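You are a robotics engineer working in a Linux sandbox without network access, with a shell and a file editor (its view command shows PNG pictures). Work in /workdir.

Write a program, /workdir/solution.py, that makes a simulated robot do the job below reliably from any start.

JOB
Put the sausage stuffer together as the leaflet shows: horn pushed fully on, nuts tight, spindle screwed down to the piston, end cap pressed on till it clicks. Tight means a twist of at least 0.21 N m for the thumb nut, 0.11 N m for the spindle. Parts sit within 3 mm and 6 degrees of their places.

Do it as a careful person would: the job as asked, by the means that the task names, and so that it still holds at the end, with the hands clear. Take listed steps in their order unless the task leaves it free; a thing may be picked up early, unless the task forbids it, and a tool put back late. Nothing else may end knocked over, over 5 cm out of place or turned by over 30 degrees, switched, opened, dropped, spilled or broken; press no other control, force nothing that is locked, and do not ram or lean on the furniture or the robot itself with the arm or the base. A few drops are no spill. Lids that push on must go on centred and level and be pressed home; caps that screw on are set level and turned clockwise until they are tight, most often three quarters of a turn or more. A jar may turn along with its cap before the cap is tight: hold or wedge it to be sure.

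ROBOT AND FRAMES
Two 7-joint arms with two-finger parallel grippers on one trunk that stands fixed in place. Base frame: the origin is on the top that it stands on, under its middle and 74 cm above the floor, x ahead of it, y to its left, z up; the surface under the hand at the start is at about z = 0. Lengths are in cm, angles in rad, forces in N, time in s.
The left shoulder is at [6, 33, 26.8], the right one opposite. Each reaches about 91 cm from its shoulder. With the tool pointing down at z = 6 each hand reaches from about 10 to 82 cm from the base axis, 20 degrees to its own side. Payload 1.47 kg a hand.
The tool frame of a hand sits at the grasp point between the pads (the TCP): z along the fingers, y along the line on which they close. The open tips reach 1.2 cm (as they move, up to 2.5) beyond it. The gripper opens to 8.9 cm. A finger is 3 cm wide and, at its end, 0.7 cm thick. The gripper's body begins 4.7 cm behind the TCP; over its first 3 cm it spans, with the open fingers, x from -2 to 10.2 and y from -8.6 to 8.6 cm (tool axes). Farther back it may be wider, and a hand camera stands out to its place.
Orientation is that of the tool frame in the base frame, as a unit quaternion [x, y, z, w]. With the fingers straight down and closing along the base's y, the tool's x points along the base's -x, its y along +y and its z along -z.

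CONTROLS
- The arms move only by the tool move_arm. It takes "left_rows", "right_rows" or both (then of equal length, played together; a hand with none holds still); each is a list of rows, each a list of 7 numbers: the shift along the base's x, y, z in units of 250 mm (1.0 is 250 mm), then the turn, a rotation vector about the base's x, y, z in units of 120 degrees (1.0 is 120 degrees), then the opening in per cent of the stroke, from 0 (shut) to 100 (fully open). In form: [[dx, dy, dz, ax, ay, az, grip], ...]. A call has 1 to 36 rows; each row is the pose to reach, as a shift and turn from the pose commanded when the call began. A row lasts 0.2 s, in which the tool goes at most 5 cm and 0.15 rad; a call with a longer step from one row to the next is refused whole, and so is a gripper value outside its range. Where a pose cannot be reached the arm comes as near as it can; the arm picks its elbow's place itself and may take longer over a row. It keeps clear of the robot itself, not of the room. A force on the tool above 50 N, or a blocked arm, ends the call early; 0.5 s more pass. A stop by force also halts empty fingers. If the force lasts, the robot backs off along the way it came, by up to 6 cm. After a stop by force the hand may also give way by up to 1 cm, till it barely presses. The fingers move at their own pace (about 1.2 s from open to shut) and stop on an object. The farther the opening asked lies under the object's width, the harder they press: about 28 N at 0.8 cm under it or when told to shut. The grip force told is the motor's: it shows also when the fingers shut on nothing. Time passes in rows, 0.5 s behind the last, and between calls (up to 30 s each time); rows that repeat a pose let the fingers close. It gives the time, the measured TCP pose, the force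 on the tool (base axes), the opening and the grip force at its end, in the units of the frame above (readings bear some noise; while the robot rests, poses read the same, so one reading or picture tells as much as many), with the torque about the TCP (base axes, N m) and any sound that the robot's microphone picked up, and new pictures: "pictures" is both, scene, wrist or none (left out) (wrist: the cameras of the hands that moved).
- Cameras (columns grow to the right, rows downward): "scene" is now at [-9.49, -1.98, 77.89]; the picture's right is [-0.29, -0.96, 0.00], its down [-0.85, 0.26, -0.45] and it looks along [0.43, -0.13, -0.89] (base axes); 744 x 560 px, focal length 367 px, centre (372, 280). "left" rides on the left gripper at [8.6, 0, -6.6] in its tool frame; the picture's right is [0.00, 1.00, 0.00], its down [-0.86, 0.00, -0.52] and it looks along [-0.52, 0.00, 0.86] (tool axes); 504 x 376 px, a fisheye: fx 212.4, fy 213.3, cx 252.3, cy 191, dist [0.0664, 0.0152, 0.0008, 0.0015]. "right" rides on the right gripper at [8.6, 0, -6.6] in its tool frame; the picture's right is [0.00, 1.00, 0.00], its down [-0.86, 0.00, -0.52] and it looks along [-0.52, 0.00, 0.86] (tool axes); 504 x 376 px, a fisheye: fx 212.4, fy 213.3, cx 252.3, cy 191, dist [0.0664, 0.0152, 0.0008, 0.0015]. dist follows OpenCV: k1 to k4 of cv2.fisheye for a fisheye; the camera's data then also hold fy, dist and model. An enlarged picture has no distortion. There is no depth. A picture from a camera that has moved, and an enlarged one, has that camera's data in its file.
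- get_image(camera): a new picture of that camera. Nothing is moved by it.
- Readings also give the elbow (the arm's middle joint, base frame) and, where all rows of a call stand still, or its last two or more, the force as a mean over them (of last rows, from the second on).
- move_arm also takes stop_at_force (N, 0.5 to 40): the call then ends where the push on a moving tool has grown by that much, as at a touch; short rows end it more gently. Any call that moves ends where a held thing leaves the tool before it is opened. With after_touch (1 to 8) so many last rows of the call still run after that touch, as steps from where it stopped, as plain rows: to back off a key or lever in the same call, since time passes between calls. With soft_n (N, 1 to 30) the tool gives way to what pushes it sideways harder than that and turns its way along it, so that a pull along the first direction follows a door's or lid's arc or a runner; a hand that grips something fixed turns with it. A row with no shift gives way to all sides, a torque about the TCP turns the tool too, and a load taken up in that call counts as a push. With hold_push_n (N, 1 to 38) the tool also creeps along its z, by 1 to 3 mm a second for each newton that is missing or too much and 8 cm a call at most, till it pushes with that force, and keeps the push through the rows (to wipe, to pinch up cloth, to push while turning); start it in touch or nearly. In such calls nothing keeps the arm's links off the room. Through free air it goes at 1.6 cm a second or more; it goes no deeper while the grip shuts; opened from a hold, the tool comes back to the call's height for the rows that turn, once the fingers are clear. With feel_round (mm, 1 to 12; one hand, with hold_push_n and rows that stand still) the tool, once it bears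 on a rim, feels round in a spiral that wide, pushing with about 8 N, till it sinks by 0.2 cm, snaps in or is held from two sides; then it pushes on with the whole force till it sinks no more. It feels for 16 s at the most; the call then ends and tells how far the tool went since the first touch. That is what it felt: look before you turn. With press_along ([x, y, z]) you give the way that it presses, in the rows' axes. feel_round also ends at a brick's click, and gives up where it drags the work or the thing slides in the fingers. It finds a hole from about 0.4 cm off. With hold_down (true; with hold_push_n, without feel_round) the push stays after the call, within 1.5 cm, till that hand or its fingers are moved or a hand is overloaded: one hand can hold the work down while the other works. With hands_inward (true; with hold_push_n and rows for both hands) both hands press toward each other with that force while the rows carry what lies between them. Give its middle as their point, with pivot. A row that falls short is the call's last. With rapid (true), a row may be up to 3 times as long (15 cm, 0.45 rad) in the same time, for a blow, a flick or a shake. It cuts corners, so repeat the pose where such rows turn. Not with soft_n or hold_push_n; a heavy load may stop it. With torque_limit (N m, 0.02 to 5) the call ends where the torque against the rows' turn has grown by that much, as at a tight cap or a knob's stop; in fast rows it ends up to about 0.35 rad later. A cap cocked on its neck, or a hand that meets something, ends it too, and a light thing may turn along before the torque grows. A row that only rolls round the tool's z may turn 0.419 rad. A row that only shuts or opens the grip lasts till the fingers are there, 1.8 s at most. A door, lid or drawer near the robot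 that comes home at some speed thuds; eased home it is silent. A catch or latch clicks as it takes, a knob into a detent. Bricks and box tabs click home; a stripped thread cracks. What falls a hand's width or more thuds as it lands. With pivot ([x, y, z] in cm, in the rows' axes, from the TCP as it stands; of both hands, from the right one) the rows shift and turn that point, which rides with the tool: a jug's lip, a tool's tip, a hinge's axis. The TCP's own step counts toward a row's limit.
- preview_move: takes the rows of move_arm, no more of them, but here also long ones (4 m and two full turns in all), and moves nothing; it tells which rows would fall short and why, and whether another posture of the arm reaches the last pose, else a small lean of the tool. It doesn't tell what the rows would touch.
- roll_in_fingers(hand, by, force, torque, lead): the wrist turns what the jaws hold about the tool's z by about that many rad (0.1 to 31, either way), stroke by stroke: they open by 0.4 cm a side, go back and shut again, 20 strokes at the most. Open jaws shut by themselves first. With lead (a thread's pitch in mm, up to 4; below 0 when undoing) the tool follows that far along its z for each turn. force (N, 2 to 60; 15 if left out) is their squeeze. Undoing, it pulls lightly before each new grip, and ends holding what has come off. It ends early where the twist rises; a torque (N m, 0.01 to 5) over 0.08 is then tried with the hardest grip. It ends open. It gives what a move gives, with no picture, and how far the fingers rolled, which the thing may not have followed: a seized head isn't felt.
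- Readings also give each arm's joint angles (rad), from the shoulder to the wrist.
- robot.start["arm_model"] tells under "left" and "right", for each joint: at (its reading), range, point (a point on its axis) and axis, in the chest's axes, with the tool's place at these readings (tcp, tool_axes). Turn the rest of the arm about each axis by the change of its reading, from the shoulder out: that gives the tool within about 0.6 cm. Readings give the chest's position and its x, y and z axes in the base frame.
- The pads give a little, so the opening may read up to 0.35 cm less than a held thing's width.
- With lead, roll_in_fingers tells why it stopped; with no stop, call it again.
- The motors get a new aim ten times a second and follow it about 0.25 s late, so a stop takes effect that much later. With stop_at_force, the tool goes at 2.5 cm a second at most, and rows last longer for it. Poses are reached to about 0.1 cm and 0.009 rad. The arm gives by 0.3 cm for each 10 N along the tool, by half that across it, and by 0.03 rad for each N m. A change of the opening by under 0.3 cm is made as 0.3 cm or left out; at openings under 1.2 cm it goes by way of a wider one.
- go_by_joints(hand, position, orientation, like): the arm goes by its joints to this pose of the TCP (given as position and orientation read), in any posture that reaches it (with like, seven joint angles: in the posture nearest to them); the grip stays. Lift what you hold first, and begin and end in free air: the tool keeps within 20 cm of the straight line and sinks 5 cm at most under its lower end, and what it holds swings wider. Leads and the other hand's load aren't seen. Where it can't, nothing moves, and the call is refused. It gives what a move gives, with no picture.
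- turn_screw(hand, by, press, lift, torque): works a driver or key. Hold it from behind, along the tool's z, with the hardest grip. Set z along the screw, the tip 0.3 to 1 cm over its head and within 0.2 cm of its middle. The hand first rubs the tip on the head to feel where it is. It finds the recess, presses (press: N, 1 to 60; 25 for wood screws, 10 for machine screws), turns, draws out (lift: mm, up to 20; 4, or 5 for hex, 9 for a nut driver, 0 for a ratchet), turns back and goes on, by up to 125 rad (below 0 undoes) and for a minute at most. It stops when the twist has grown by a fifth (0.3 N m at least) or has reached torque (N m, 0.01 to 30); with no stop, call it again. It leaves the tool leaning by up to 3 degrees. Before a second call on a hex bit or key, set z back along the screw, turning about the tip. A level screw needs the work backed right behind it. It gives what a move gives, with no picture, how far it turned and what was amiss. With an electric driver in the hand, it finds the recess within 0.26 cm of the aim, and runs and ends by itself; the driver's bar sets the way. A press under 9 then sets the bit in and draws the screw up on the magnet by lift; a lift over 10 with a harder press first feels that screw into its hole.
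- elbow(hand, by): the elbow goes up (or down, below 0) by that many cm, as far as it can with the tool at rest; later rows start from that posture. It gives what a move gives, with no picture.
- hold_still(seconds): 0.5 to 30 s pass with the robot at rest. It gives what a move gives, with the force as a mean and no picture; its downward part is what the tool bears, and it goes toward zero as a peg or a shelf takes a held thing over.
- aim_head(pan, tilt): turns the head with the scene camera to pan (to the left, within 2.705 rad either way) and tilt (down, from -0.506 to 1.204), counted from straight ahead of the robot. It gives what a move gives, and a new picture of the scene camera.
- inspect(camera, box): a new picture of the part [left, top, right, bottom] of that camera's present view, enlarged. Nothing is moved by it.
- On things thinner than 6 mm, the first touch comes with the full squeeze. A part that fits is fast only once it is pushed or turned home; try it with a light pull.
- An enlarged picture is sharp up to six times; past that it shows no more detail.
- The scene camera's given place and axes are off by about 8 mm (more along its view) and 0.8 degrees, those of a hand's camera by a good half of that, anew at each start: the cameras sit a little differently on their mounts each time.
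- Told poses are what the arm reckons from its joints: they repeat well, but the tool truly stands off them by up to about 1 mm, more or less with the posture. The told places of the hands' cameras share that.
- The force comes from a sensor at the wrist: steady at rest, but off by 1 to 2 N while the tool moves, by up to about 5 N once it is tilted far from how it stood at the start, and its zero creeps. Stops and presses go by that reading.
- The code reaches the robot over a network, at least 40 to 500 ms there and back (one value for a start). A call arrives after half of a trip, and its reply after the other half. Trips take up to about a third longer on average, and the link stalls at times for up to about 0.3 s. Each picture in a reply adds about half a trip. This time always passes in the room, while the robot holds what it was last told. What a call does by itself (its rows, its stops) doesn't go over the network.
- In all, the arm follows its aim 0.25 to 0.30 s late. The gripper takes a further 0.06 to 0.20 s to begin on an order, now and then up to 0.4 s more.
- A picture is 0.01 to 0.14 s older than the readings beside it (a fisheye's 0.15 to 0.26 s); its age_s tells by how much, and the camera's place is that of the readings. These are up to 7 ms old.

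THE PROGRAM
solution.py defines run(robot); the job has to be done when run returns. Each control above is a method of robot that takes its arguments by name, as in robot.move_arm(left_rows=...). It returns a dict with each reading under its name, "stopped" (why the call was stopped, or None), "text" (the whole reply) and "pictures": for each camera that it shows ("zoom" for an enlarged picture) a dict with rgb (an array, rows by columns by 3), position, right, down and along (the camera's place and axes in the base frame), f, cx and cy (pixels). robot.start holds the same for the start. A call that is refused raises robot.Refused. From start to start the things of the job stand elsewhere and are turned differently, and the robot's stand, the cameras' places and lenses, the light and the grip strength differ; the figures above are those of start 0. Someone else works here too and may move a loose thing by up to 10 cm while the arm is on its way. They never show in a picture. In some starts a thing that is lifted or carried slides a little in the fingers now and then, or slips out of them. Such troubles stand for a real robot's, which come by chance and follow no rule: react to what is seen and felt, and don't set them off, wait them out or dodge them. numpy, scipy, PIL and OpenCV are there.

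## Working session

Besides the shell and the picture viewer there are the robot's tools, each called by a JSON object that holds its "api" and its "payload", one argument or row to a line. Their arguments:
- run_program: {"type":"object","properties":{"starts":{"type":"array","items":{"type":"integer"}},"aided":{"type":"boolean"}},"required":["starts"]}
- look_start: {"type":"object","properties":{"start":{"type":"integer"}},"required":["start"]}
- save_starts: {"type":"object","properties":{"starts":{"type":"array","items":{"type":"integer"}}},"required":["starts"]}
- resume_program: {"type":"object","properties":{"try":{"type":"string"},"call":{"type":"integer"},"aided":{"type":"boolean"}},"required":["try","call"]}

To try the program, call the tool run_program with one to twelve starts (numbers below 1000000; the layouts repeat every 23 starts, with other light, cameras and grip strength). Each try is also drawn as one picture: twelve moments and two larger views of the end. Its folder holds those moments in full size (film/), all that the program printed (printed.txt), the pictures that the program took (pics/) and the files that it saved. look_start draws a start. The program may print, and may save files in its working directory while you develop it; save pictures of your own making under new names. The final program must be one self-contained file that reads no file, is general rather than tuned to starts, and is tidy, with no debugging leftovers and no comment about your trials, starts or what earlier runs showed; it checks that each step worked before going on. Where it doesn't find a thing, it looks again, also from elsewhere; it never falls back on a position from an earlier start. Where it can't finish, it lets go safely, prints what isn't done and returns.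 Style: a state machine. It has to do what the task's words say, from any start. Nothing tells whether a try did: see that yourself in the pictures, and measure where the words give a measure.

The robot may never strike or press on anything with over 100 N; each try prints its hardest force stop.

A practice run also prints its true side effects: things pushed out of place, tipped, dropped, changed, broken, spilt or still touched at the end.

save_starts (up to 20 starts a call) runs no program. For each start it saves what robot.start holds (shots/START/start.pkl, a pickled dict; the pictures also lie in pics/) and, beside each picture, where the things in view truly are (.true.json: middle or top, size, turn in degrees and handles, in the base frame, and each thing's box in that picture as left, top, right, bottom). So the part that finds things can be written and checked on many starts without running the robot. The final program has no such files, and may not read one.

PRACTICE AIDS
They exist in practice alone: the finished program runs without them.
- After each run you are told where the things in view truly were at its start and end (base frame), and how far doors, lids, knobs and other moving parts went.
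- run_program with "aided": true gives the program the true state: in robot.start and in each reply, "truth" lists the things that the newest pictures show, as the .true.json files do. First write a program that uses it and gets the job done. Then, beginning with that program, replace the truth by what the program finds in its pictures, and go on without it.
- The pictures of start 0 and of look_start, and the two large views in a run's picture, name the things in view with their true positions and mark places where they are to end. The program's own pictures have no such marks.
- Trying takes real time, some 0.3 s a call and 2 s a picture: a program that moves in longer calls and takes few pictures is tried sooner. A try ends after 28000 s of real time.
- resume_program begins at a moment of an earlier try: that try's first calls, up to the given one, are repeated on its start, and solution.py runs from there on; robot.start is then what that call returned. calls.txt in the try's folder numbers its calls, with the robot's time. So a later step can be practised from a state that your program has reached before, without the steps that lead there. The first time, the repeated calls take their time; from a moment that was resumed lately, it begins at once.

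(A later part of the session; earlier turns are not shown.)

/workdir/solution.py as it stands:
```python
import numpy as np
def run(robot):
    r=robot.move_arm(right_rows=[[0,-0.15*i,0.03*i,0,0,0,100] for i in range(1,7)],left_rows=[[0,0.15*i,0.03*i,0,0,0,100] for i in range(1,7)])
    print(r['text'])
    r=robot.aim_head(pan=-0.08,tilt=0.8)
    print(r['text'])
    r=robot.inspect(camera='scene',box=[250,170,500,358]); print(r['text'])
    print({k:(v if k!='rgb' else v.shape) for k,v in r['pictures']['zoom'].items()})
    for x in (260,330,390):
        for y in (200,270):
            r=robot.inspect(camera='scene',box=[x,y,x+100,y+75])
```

{"api": "run_program", "payload": {
  "starts": [0],
  "aided": true
}}

```text
start 0: the program ran to its end; ended at 5 s after 9 calls; force stops 0; side effects: none; picture: runs/004_start0/film.png
truly, at the start (base frame, cm): stuffer base middle [31.3, -6.5, 7.9], turned -90.0 degrees; drip dish middle [13.7, -7.2, 1.1], turned 109.0 degrees; stuffer barrel middle [36.6, -21.2, 5.0], turned 72.0 degrees; stuffing horn middle [31.2, 13.9, 2.7], turned -96.0 degrees; piston middle [11.6, -46.2, 2.1], turned -88.0 degrees; crossbar middle [30.4, -43.6, 0.6], turned 25.0 degrees; spacer ring middle [41.1, 11.5, 0.4], turned -155.0 degrees; crank middle [24.1, 21.5, 2.2], turned 1.0 degrees; thumb nut middle [25.6, -28.1, 0.7], turned -2.0 degrees; thumb nut middle [46.5, -11.8, 0.7], turned 144.0 degrees; spindle middle [30.5, 7.4, 6.6], turned -96.0 degrees; end cap middle [39.7, 21.6, 0.9], turned 91.0 degrees; leaflet middle [60.6, -7.9, 13.3], turned -90.0 degrees; parts rest middle [30.8, 10.9, 1.6], turned -96.0 degrees
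truly, at the end (base frame, cm): stuffer base middle [31.3, -6.5, 7.9], turned -90.0 degrees; drip dish middle [13.7, -7.2, 1.1], turned 109.0 degrees; stuffer barrel middle [36.6, -21.2, 5.0], turned 72.0 degrees; stuffing horn middle [31.2, 13.9, 2.7], turned -96.0 degrees; piston middle [11.6, -46.2, 2.1], turned -88.0 degrees; crossbar middle [30.4, -43.6, 0.6], turned 25.0 degrees; spacer ring middle [41.1, 11.5, 0.4], turned -155.0 degrees; crank middle [24.1, 21.5, 2.2], turned 1.0 degrees; thumb nut middle [25.6, -28.1, 0.7], turned -2.0 degrees; thumb nut middle [46.5, -11.8, 0.7], turned 144.0 degrees; spindle middle [30.5, 7.4, 6.6], turned -96.0 degrees; end cap middle [39.7, 21.6, 0.9], turned 91.0 degrees; leaflet middle [60.6, -7.9, 13.3], turned -90.0 degrees; parts rest middle [30.8, 10.9, 1.6], turned -96.0 degrees
time: 2.0
left_position: [35.94, 37.93, 35.88]
left_orientation: [0.0, 1.0, -0.001, 0.0]
left_ft_force: [0.0, 0.0, 0.2]
left_moment: [0.0, 0.0, 0.0]
left_opening: 8.88
left_grip_force: 0.2
left_joint angles: [0.86, -0.813, -0.625, 2.164, -0.44, 1.674, -2.791]
left_elbow: [-3.61, 48.9, 50.0]
right_position: [43.16, -39.07, 34.18]
right_orientation: [0.0, 1.0, 0.001, 0.0]
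right_ft_force: [0.2, 0.0, 0.1]
right_moment: [0.01, 0.03, 0.0]
right_opening: 8.88
right_grip_force: 0.1
right_joint angles: [1.161, -0.73, -0.909, 2.023, -0.552, 1.613, -2.772]
right_elbow: [3.0, -50.31, 50.81]
left joints allow a turn about the tool's z of: [1.222, -6.283]
right joints allow a turn about the tool's z of: [6.283, -0.873]
chest position: [0.01, -0.01, 26.8]
chest axes: [[1.0, 0.0, 0.0], [0.0, 1.0, 0.0], [0.0, 0.0, 1.0]]
head pan, tilt: [-0.295, 1.1]
time: 3.3
left_position: [35.95, 37.83, 35.88]
left_orientation: [0.0, 1.0, 0.0, 0.0]
left_ft_force: [0.0, 0.1, 0.1]
left_moment: [-0.02, 0.01, 0.0]
left_opening: 8.88
left_grip_force: 0.1
left_joint angles: [0.86, -0.812, -0.623, 2.164, -0.44, 1.674, -2.789]
left_elbow: [-3.59, 48.91, 50.1]
right_position: [43.19, -39.0, 34.13]
right_orientation: [-0.001, 1.0, 0.0, 0.0]
right_ft_force: [0.1, 0.0, 0.1]
right_moment: [0.0, 0.02, -0.01]
right_opening: 8.88
right_grip_force: 0.1
right_joint angles: [1.161, -0.728, -0.908, 2.025, -0.553, 1.611, -2.77]
right_elbow: [3.0, -50.31, 50.81]
chest position: [0.01, -0.01, 26.8]
chest axes: [[1.0, 0.0, 0.0], [0.0, 1.0, 0.0], [0.0, 0.0, 1.0]]
head pan, tilt: [-0.082, 0.801]
2.98 times; it has an f, cx and cy of its own
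{'position': array([-7.23, -0.71, 80.23]), 'right': array([-0.081 , -0.9967,  0.    ]), 'down': array([-0.7152,  0.0581, -0.6965]), 'along': array([ 0.6942, -0.0564, -0.7175]), 'f': 1092.2, 'cx': 363.1, 'cy': 327.6, 'age_s': 0.018, 'rgb': (560, 744, 3)}
```

```bash
cd /workdir; ls -R runs/004_start0; cat runs/004_start0/calls.txt
```

```text
runs/004_start0:
calls.txt
film
film.png
pics
printed.txt
solution.py

runs/004_start0/film:
00_0s.png
01_0s.png
02_0s.png
03_3s.png
04_3s.png
05_3s.png
06_3s.png
07_3s.png
08_3s.png
09_5s.png
10_5s.png
11_5s.png

runs/004_start0/pics:
000_left.json
000_left.png
000_right.json
000_right.png
000_scene.json
000_scene.png
002_scene.json
002_scene.png
003_zoom.json
003_zoom.png
004_zoom.json
004_zoom.png
005_zoom.json
005_zoom.png
006_zoom.json
006_zoom.png
007_zoom.json
007_zoom.png
008_zoom.json
008_zoom.png
009_zoom.json
009_zoom.png
1 2.0 s move_arm
2 3.3 s aim_head
3 3.4 s inspect
4 3.6 s inspect
5 3.8 s inspect
6 3.9 s inspect
7 4.1 s inspect
8 4.3 s inspect
9 4.5 s inspect
```

View /workdir/runs/004_start0/pics/003_zoom.png

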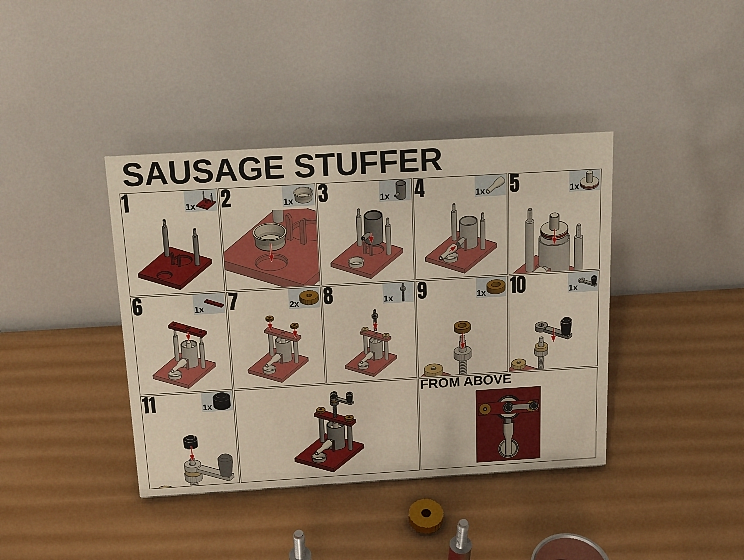

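View /workdir/runs/004_start0/film.png

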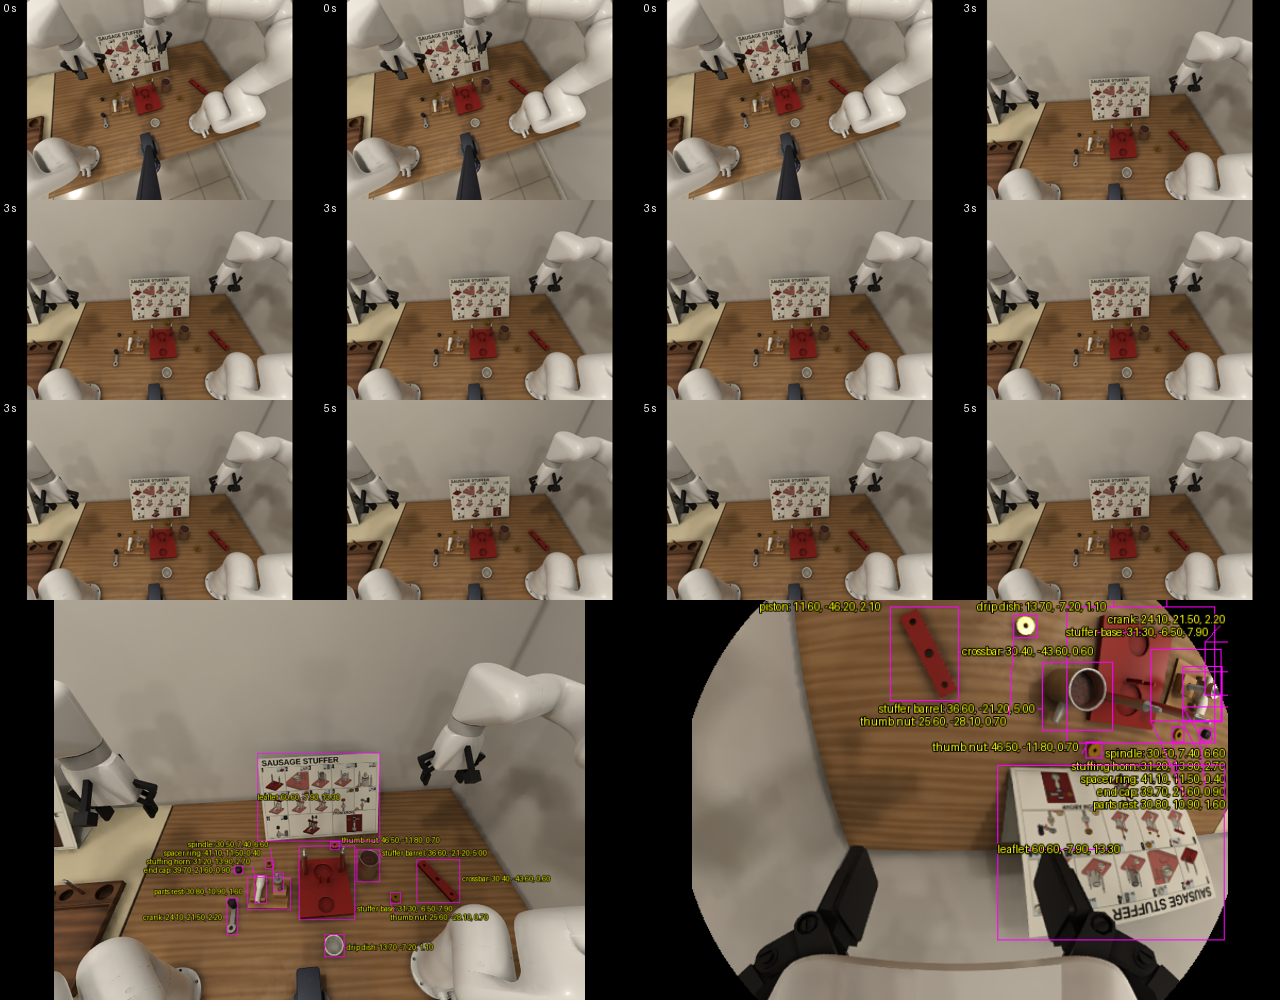

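```bash
cd /workdir; python3 - <<'E'
import cv2,numpy as np
d='runs/004_start0/pics/'
ims=[cv2.imread(d+f'00{i}_zoom.png') for i in range(4,10)]
cv2.imwrite('pics/leaf.png',np.vstack([np.hstack([ims[0],ims[2],ims[4]]),np.hstack([ims[1],ims[3],ims[5]])]))
E
```

```text
(no output)
```

View /workdir/pics/leaf.png

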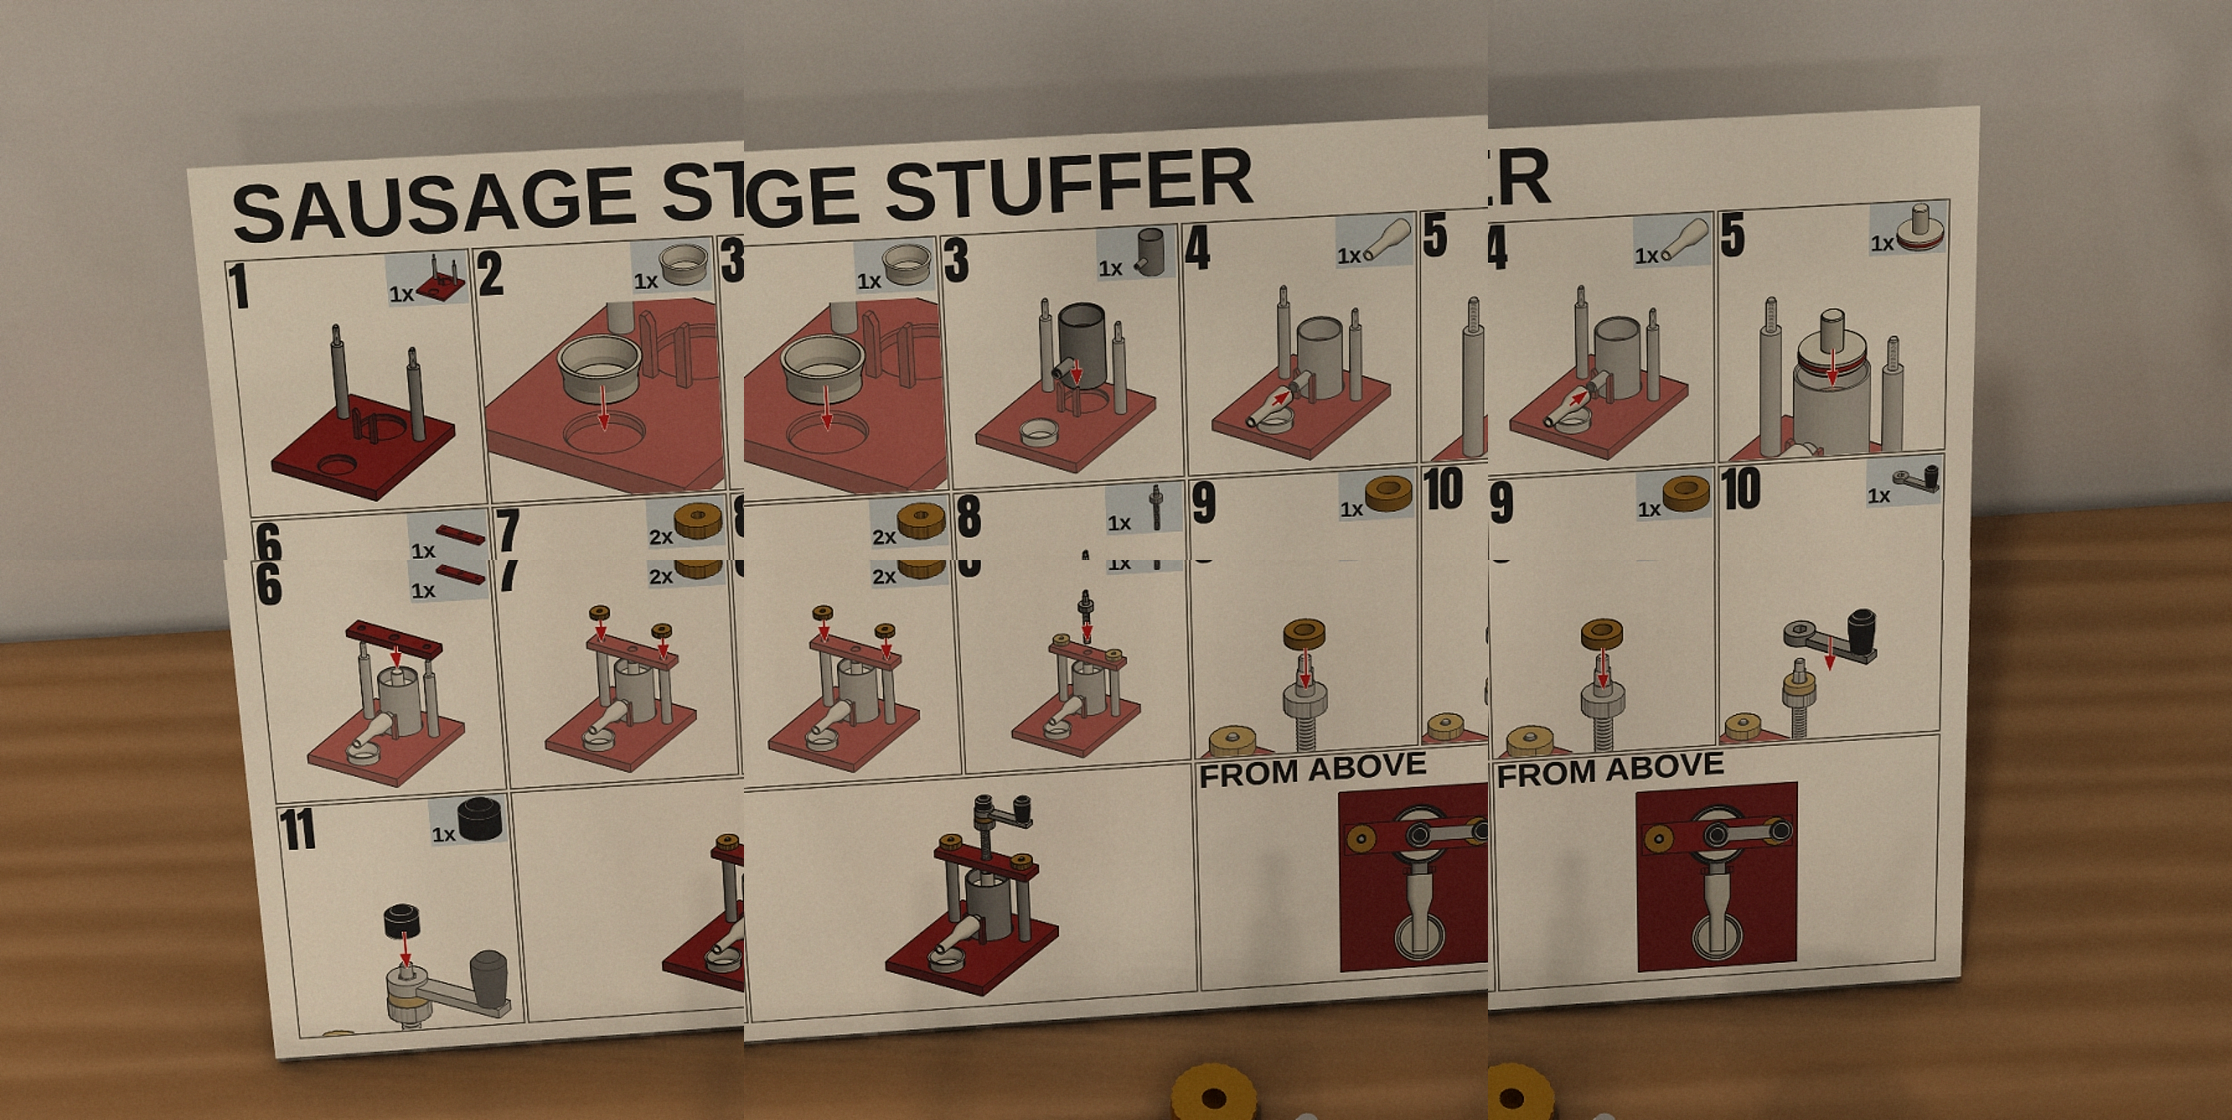

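```bash
mkdir -p /workdir/dev; cd /workdir; cat > dev/xlib.py <<'E'
import numpy as np, cv2, pickle
from scipy.spatial.transform import Rotation as Rot

def unit(v):
    v=np.asarray(v,float); return v/np.linalg.norm(v)
def rz(a): return Rot.from_rotvec([0,0,a]).as_matrix()
def down(yaw,lean=0.0):
    """tool down; yaw = direction in which the camera looks (tool -x)"""
    return rz(yaw)@Rot.from_rotvec([0,-lean,0]).as_matrix()@np.diag([-1.,1,-1])
class X:
    def __init__(s,robot):
        s.r=robot; s.last=robot.start; s.grip={h:min(100,robot.start[h+'_opening']/8.88*100) for h in('left','right')}
        s.shots=[]
    def pose(s,h):
        return np.array(s.last[h+'_position']),Rot.from_quat(s.last[h+'_orientation']).as_matrix()
    def call(s,name,**k):
        r=getattr(s.r,name)(**k)
        if 'left_position' in r: s.last=r
        return r
    def rows(s,h,p,R=None,grip=None,step=4.0,astep=0.14,long=False):
        p0,R0=s.pose(h)
        R=R0 if R is None else R
        g=s.grip[h] if grip is None else grip
        d=np.asarray(p,float)-p0; w=Rot.from_matrix(R@R0.T).as_rotvec()
        if long:
            a=np.linalg.norm(w); w=w/a*(a-2*np.pi)
        n=int(max(1,np.ceil(np.linalg.norm(d)/step),np.ceil(np.linalg.norm(w)/astep)))
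        return [[*(d*i/n/25),*(w*i/n/np.radians(120)),g] for i in range(1,n+1)]
    def go(s,h,p,R=None,grip=None,step=4.0,astep=0.14,hold=0,**k):
        while True:
            rows=s.rows(h,p,R,grip,step,astep)
            rows+= [rows[-1]]*hold
            if grip is not None: s.grip[h]=grip
            r=s.call('move_arm',**{h+'_rows':rows[:36]},**k)
            if r['stopped']: print('STOP',r['stopped'])
            if len(rows)<=36 or r['stopped']: return r
    def setgrip(s,h,g):
        s.grip[h]=g
        return s.call('move_arm',**{h+'_rows':[[0,0,0,0,0,0,g]]})
    def brief(s,h,r=None):
        r=r or s.last
        extra=[l for l in r['text'].split('\n') if not l.startswith(('left','right','chest','head','time'))]
        return f"t{r['time']} p{r[h+'_position']} F{r[h+'_ft_force']} M{r[h+'_moment']} o{r[h+'_opening']} g{r[h+'_grip_force']} {extra}"
    def zoom(s,h,P,half=42,tag=''):
        cam=s.cam(h)
        u=project(cam,np.array([P]))[0]
        w,hh=half*504/376,half
        box=[int(u[0]-w),int(u[1]-hh),int(u[0]+w),int(u[1]+hh)]
        r=s.r.inspect(camera=h,box=box)
        z=r['pictures']['zoom']; z['tag']=tag; z['tool']=s.pose(h); z['hand']=h; z['truth']=r.get('truth'); s.shots.append(z)
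        return z
    def cam(s,h):
        c=s.r.start['pictures'][h]; p0=np.array(s.r.start[h+'_position']); R0=Rot.from_quat(s.r.start[h+'_orientation']).as_matrix()
        p,R=s.pose(h); M=R@R0.T
        return dict(c,position=p+M@(c['position']-p0),right=M@c['right'],down=M@c['down'],along=M@c['along'])
    def save(s,name='shots.pkl'):
        pickle.dump(s.shots,open(name,'wb'))
def project(c,P):
    d=np.asarray(P,float)-c['position']; x,y,z=d@c['right'],d@c['down'],d@c['along']
    if c.get('model')=='fisheye':
        r=np.hypot(x,y)+1e-12; t=np.arctan2(r,z); k=c['dist']; td=t*(1+k[0]*t**2+k[1]*t**4+k[2]*t**6+k[3]*t**8)
        return np.stack([c['cx']+c['f']*td*x/r,c['cy']+c['fy']*td*y/r],-1)
    return np.stack([c['cx']+c['f']*x/z,c['cy']+c.get('fy',c['f'])*y/z],-1)
E
cat > dev/e1.py <<'E'
def run(robot):
    x=X(robot)
    print(robot.start['truth'][:2] if isinstance(robot.start['truth'],list) else robot.start['truth'])
    def view(h,P,yaw,dist,half,tag,lean=0.0):
        R=down(yaw,lean); a=R@np.array([-.52,0,.86]); 
        cpos=np.array(P)-a*dist
        x.go(h,cpos-R@np.array([8.6,0,-6.6]),R,hold=2)
        print(tag,x.brief(h))
        z=x.zoom(h,P,half,tag); print({k:v for k,v in z.items() if k not in('rgb','truth','tool')})
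    view('left',[24.1,21.5,2],0,22,55,'crank')
    view('left',[39.7,21.6,1],0,20,32,'cap')
    view('left',[41.1,11.5,.5],0,25,32,'ring')
    view('left',[30.8,10.9,4],0,26,65,'rest')
    view('left',[30.5,7.4,10.5],0,19,40,'spindle')
    x.go('left',[30,35,30])
    view('right',[33,-6.5,5],0,28,90,'base')
    view('right',[34,-6.5,2],0,30,45,'base')
    view('right',[36.6,-21.2,6],0,24,55,'barrel')
    view('right',[46.5,-11.8,1],0.5,29,32,'nut')
    view('right',[30.4,-43.6,1],-.5,22,75,'bar')
    view('right',[13.7,-7.2,1],1.2,28,32,'dish')
    x.save()
E
cat dev/xlib.py dev/e1.py > solution.py
```

```text
(no output)
```

{"api": "run_program", "payload": {
  "starts": [0],
  "aided": true
}}

```text
start 0: the program crashed; ended at 24 s after 23 calls; force stops 0; side effects: none; picture: runs/005_start0/film.png
truly, at the start (base frame, cm): stuffer base middle [31.3, -6.5, 7.9], turned -90.0 degrees; drip dish middle [13.7, -7.2, 1.1], turned 109.0 degrees; stuffer barrel middle [36.6, -21.2, 5.0], turned 72.0 degrees; stuffing horn middle [31.2, 13.9, 2.7], turned -96.0 degrees; piston middle [11.6, -46.2, 2.1], turned -88.0 degrees; crossbar middle [30.4, -43.6, 0.6], turned 25.0 degrees; spacer ring middle [41.1, 11.5, 0.4], turned -155.0 degrees; crank middle [24.1, 21.5, 2.2], turned 1.0 degrees; thumb nut middle [25.6, -28.1, 0.7], turned -2.0 degrees; thumb nut middle [46.5, -11.8, 0.7], turned 144.0 degrees; spindle middle [30.5, 7.4, 6.6], turned -96.0 degrees; end cap middle [39.7, 21.6, 0.9], turned 91.0 degrees; leaflet middle [60.6, -7.9, 13.3], turned -90.0 degrees; parts rest middle [30.8, 10.9, 1.6], turned -96.0 degrees
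truly, at the end (base frame, cm): stuffer base middle [31.3, -6.5, 7.9], turned -90.0 degrees; drip dish middle [13.7, -7.2, 1.1], turned 109.0 degrees; stuffer barrel middle [36.6, -21.2, 5.0], turned 72.0 degrees; stuffing horn middle [31.2, 13.9, 2.7], turned -96.0 degrees; piston middle [11.6, -46.2, 2.1], turned -88.0 degrees; crossbar middle [30.4, -43.6, 0.6], turned 25.0 degrees; spacer ring middle [41.1, 11.5, 0.4], turned -155.0 degrees; crank middle [24.1, 21.5, 2.2], turned 1.0 degrees; thumb nut middle [25.6, -28.1, 0.7], turned -2.0 degrees; thumb nut middle [46.5, -11.8, 0.7], turned 144.0 degrees; spindle middle [30.5, 7.4, 6.6], turned -96.0 degrees; end cap middle [39.7, 21.6, 0.9], turned 91.0 degrees; parts rest middle [30.8, 10.9, 1.6], turned -96.0 degrees; supper caddy middle [23.2, 68.9, 5.6], turned -90.0 degrees
4, 5.187e-01]), 'along': array([ 5.187e-01,  8.000e-04, -8.550e-01]), 'f': 385.3, 'cx': 251.3, 'cy': 254.0, 'age_s': 0.171, 'tag': 'base', 'hand': 'right'}
base t15.6 p[26.99, -6.45, 21.19] F[0.0, 0.0, 0.4] M[0.01, 0.0, 0.01] o8.88 g0.1 []
{'position': array([18.38, -6.48, 27.83]), 'right': array([-7.e-04,  1.e+00,  2.e-04]), 'down': array([8.551e-01, 5.000e-04, 5.186e-01]), 'along': array([ 5.186e-01,  5.000e-04, -8.551e-01]), 'f': 854.6, 'cx': 255.4, 'cy': 256.0, 'age_s': 0.163, 'tag': 'base', 'hand': 'right'}
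barrel t17.6 p[32.74, -21.28, 20.0] F[0.0, 0.1, 0.2] M[-0.01, 0.0, 0.0] o8.88 g0.1 []
{'position': array([ 24.13, -21.3 ,  26.66]), 'right': array([-3.e-04,  1.e+00,  3.e-04]), 'down': array([8.548e-01, 1.000e-04, 5.189e-01]), 'along': array([ 5.189e-01,  4.000e-04, -8.548e-01]), 'f': 686.6, 'cx': 249.2, 'cy': 255.5, 'age_s': 0.166, 'tag': 'barrel', 'hand': 'right'}
nut t19.6 p[40.85, -14.83, 19.43] F[0.0, -0.3, 0.1] M[0.04, 0.0, 0.0] o8.88 g0.0 []
{'position': array([ 33.33, -19.01,  26.07]), 'right': array([-0.4816,  0.8764, -0.0033]), 'down': array([0.7492, 0.4137, 0.5172]), 'along': array([ 0.4546,  0.2466, -0.8559]), 'f': 1224.0, 'cx': 253.5, 'cy': 257.9, 'age_s': 0.182, 'tag': 'nut', 'hand': 'right'}
bar t22.4 p[27.9, -42.25, 13.24] F[0.1, -0.1, 0.0] M[0.03, 0.02, 0.0] o8.88 g0.0 []
{'position': array([ 20.31, -38.07,  19.84]), 'right': array([0.4853, 0.8744, 0.0027]), 'down': array([ 0.7444, -0.4149,  0.5231]), 'along': array([ 0.4585, -0.2518, -0.8523]), 'f': 483.2, 'cx': 251.2, 'cy': 254.5, 'age_s': 0.166, 'tag': 'bar', 'hand': 'right'}
dish t24.0 p[23.35, -34.12, 14.72] F[0.2, -0.4, 0.1] M[0.07, 0.03, 0.0] o8.88 g0.0 []
Traceback (most recent call last):
  File "solution.py", line 84, in run
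    view('right',[13.7,-7.2,1],1.2,28,32,'dish')
    ~~~~^^^^^^^^^^^^^^^^^^^^^^^^^^^^^^^^^^^^^^^^
  File "solution.py", line 72, in view
    z=x.zoom(h,P,half,tag); print({k:v for k,v in z.items() if k not in('rgb','truth','tool')})
  File "solution.py", line 49, in zoom
    r=s.r.inspect(camera=h,box=box)
Refused: 521 is not a number from 0 to 504
```

```bash
cd /workdir; cat > dev/sheet.py <<'E'
import sys,glob,cv2,numpy as np,os
# sheet.py out cols scale files...
out,cols,sc=sys.argv[1],int(sys.argv[2]),float(sys.argv[3])
ims=[]
for f in sys.argv[4:]:
    im=cv2.imread(f); im=cv2.resize(im,None,fx=sc,fy=sc,interpolation=cv2.INTER_AREA if sc<1 else cv2.INTER_CUBIC)
    cv2.putText(im,os.path.basename(f)[:-4],(3,14),0,0.5,(0,255,255),1); ims.append(im)
H=max(i.shape[0] for i in ims); W=max(i.shape[1] for i in ims)
rows=(len(ims)+cols-1)//cols
S=np.zeros((rows*H,cols*W,3),np.uint8)
for k,i in enumerate(ims): S[k//cols*H:k//cols*H+i.shape[0],k%cols*W:k%cols*W+i.shape[1]]=i
cv2.imwrite(out,S)
E
python3 dev/sheet.py pics/s.png 3 1 runs/005_start0/pics/*zoom.png; head -c 1500 runs/005_start0/printed.txt; cat runs/005_start0/pics/002_zoom.json
```

```text
[{'name': 'stuffer base', 'centre': [31.3, -6.5, 7.9], 'size': [16.0, 19.0, 15.8], 'yaw': -90.0, 'tilt': 0, 'foot_top_z': [0.0, 15.8]}, {'name': 'drip dish', 'centre': [13.7, -7.2, 1.1], 'size': [5.2, 5.2, 2.2], 'yaw': 109.0, 'tilt': 0, 'foot_top_z': [0.0, 2.2]}]
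crank t2.2 p[21.29, 21.44, 14.27] F[0.1, 0.1, 0.3] M[-0.01, 0.02, 0.0] o8.88 g0.0 []
{'position': array([12.67, 21.4 , 21.  ]), 'right': array([-3.e-04,  1.e+00,  4.e-04]), 'down': array([8.548e-01, 1.000e-04, 5.190e-01]), 'along': array([ 5.190e-01,  5.000e-04, -8.548e-01]), 'f': 691.8, 'cx': 251.0, 'cy': 255.3, 'age_s': 0.171, 'tag': 'crank', 'hand': 'left'}
cap t4.4 p[37.94, 21.68, 11.68] F[-0.1, 0.2, 0.2] M[-0.03, -0.01, 0.01] o8.88 g0.0 []
{'position': array([29.28, 21.65, 18.39]), 'right': array([-1.e-04,  1.e+00,  6.e-04]), 'down': array([ 8.551e-01, -3.000e-04,  5.185e-01]), 'along': array([ 5.185e-01,  6.000e-04, -8.551e-01]), 'f': 1224.0, 'cx': 259.6, 'cy': 263.6, 'age_s': 0.174, 'tag': 'cap', 'hand': 'left'}
ring t6.2 p[36.59, 11.43, 15.38] F[0.0, 0.4, 0.0] M[-0.05, 0.0, 0.0] o8.88 g0.0 []
{'position': array([27.97, 11.42, 22.09]), 'right': array([1.e-04, 1.e+00, 6.e-04]), 'down': array([ 8.552e-01, -4.000e-04,  5.184e-01]), 'along': array([ 5.184e-01,  4.000e-04, -8.552e-01]), 'f': 1239.0, 'cx': 250.5, 'cy': 251.8, 'age_s': 0.176, 'tag': 'ring', 'hand': 'left'}
rest t8.0 p[25.91, 10.94, 19.72] F[0.1, 0.3, 0.0] M[-0.05, 0.02, 0.0] o8.88 g0.0 []
{'position': array([17.3 , 10.91, 26.44]), 'right': array([-2.{"position": [12.67, 21.4, 21.0], "right": [-0.0003, 1.0, 0.0004], "down": [0.8548, 0.0001, 0.519], "along": [0.519, 0.0005, -0.8548], "f": 691.8, "cx": 251.0, "cy": 255.3, "age_s": 0.171}
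```

View /workdir/pics/s.png

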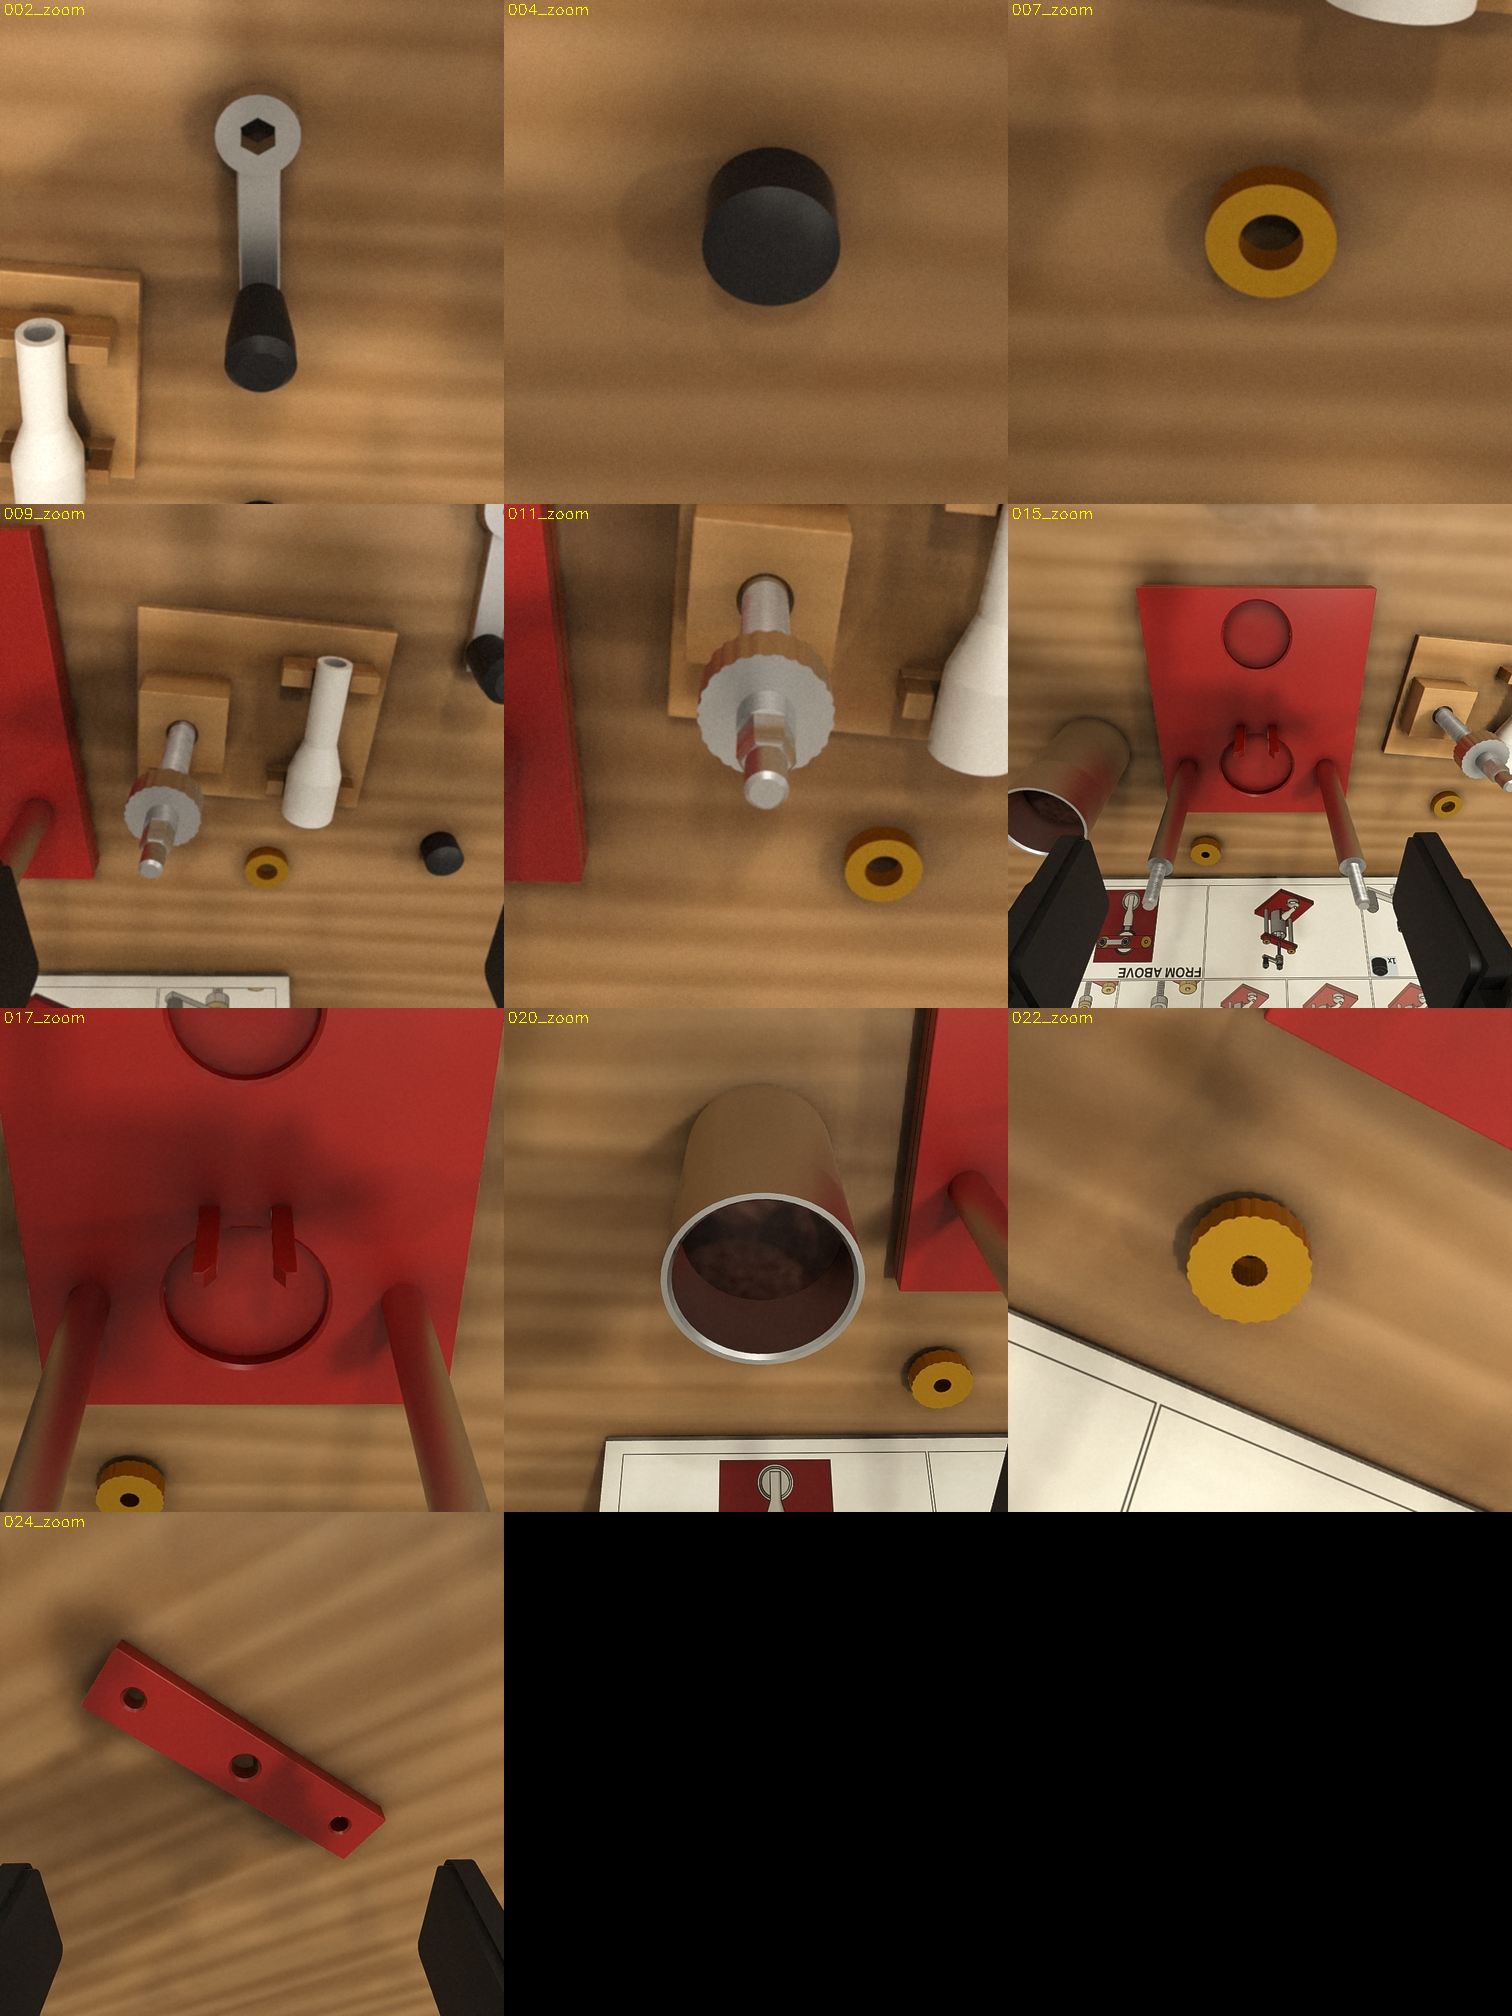

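```bash
cd /workdir; python3 - <<'E'
import cv2,numpy as np,pickle
ims=[]
for s in range(23):
    im=pickle.load(open(f'shots/{s}/start.pkl','rb'))['pictures']['scene']['rgb'][:,:,::-1]
    im=cv2.resize(im,(372,280),interpolation=cv2.INTER_AREA); cv2.putText(im,str(s),(3,14),0,0.5,(0,255,255),1); ims.append(im)
ims+= [ims[0]*0]*2
cv2.imwrite('pics/s.png',np.vstack([np.hstack(ims[i*5:i*5+5]) for i in range(5)]))
E
```

```text
(no output)
```

View /workdir/pics/s.png

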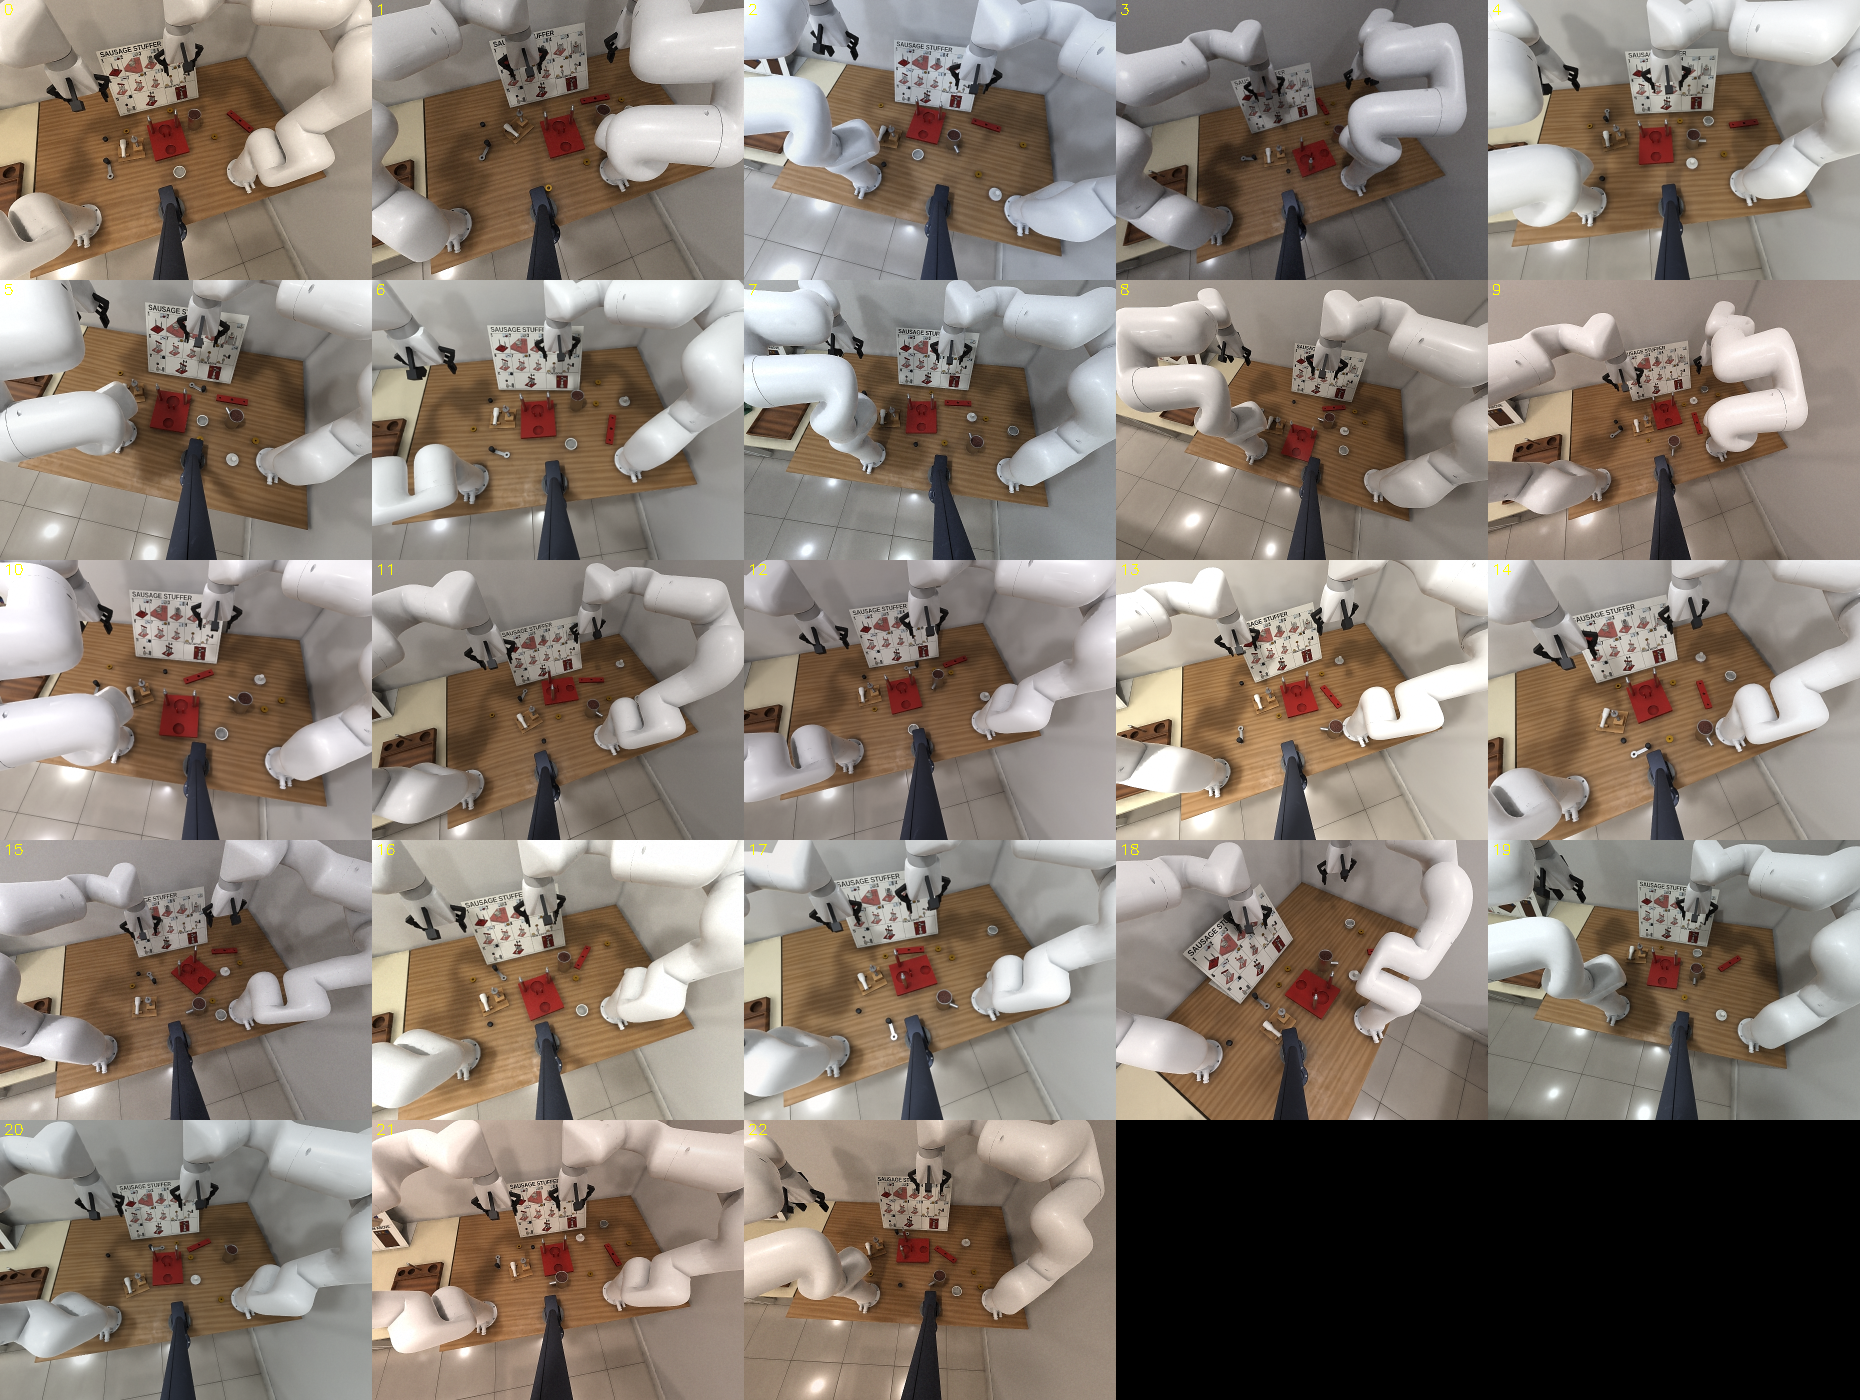

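```bash
cd /workdir
cat > dev/e2.py <<'E'
def run(robot):
    x=X(robot)
    def prev(h,legs):
        p0,R0=x.pose(h); y0=np.arctan2(-R0[1,0],-R0[0,0])
        rows=[[*((np.array(p)-p0)/25),0,0,(y-y0)/np.radians(120),100] for p,y in legs]
        r=robot.preview_move(**{h+'_rows':rows})
        print(legs,{k:v for k,v in r.items() if k not in('pictures',)})
    prev('right',[([30,-45,30],0),([11.6,-46.2,30],0),([11.6,-46.2,5],0)])
    prev('right',[([30,-45,30],1),([11.6,-46.2,30],2),([11.6,-46.2,5],2)])
    prev('right',[([30,-45,30],-1),([8,-48.5,30],-2),([8,-48.5,5],-2)])
    prev('right',[([30,-20,30],1.5),([8,-21,30],3),([8,-21,10],3)])
    prev('right',[([30,-20,30],-1.5),([8,-21,30],-3),([8,-21,10],-3)])
    # gripper photographs
    x.go('right',[40,-6,28],down(0),hold=2)
    for yaw,gs in ((0,(100,60,30,0)),(np.pi/2,(30,))):
        x.go('right',[40,-6,28],down(yaw),hold=2)
        # left camera looks horizontally at right hand
        if yaw==0:
            x.go('left',[25,25,30],down(0))
            x.go('right',[40,-6,28],down(np.pi/2),hold=2)
            x.go('left',[40,22,30],down(-np.pi/2,np.radians(50)),hold=2)
            print(x.brief('left'))
        else:
            x.go('right',[40,-6,28],down(0),hold=2)
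        for g in gs:
            x.setgrip('right',g); robot.hold_still(seconds=0.5)
            print(x.brief('right'))
            z=x.zoom('left',[40,-6,36],75,'grip'); z['other']=x.pose('right'); z['open']=x.last['right_opening']
            robot.get_image(camera='right')
    x.save()
E
cat dev/xlib.py dev/e2.py > solution.py
```

```text
(no output)
```

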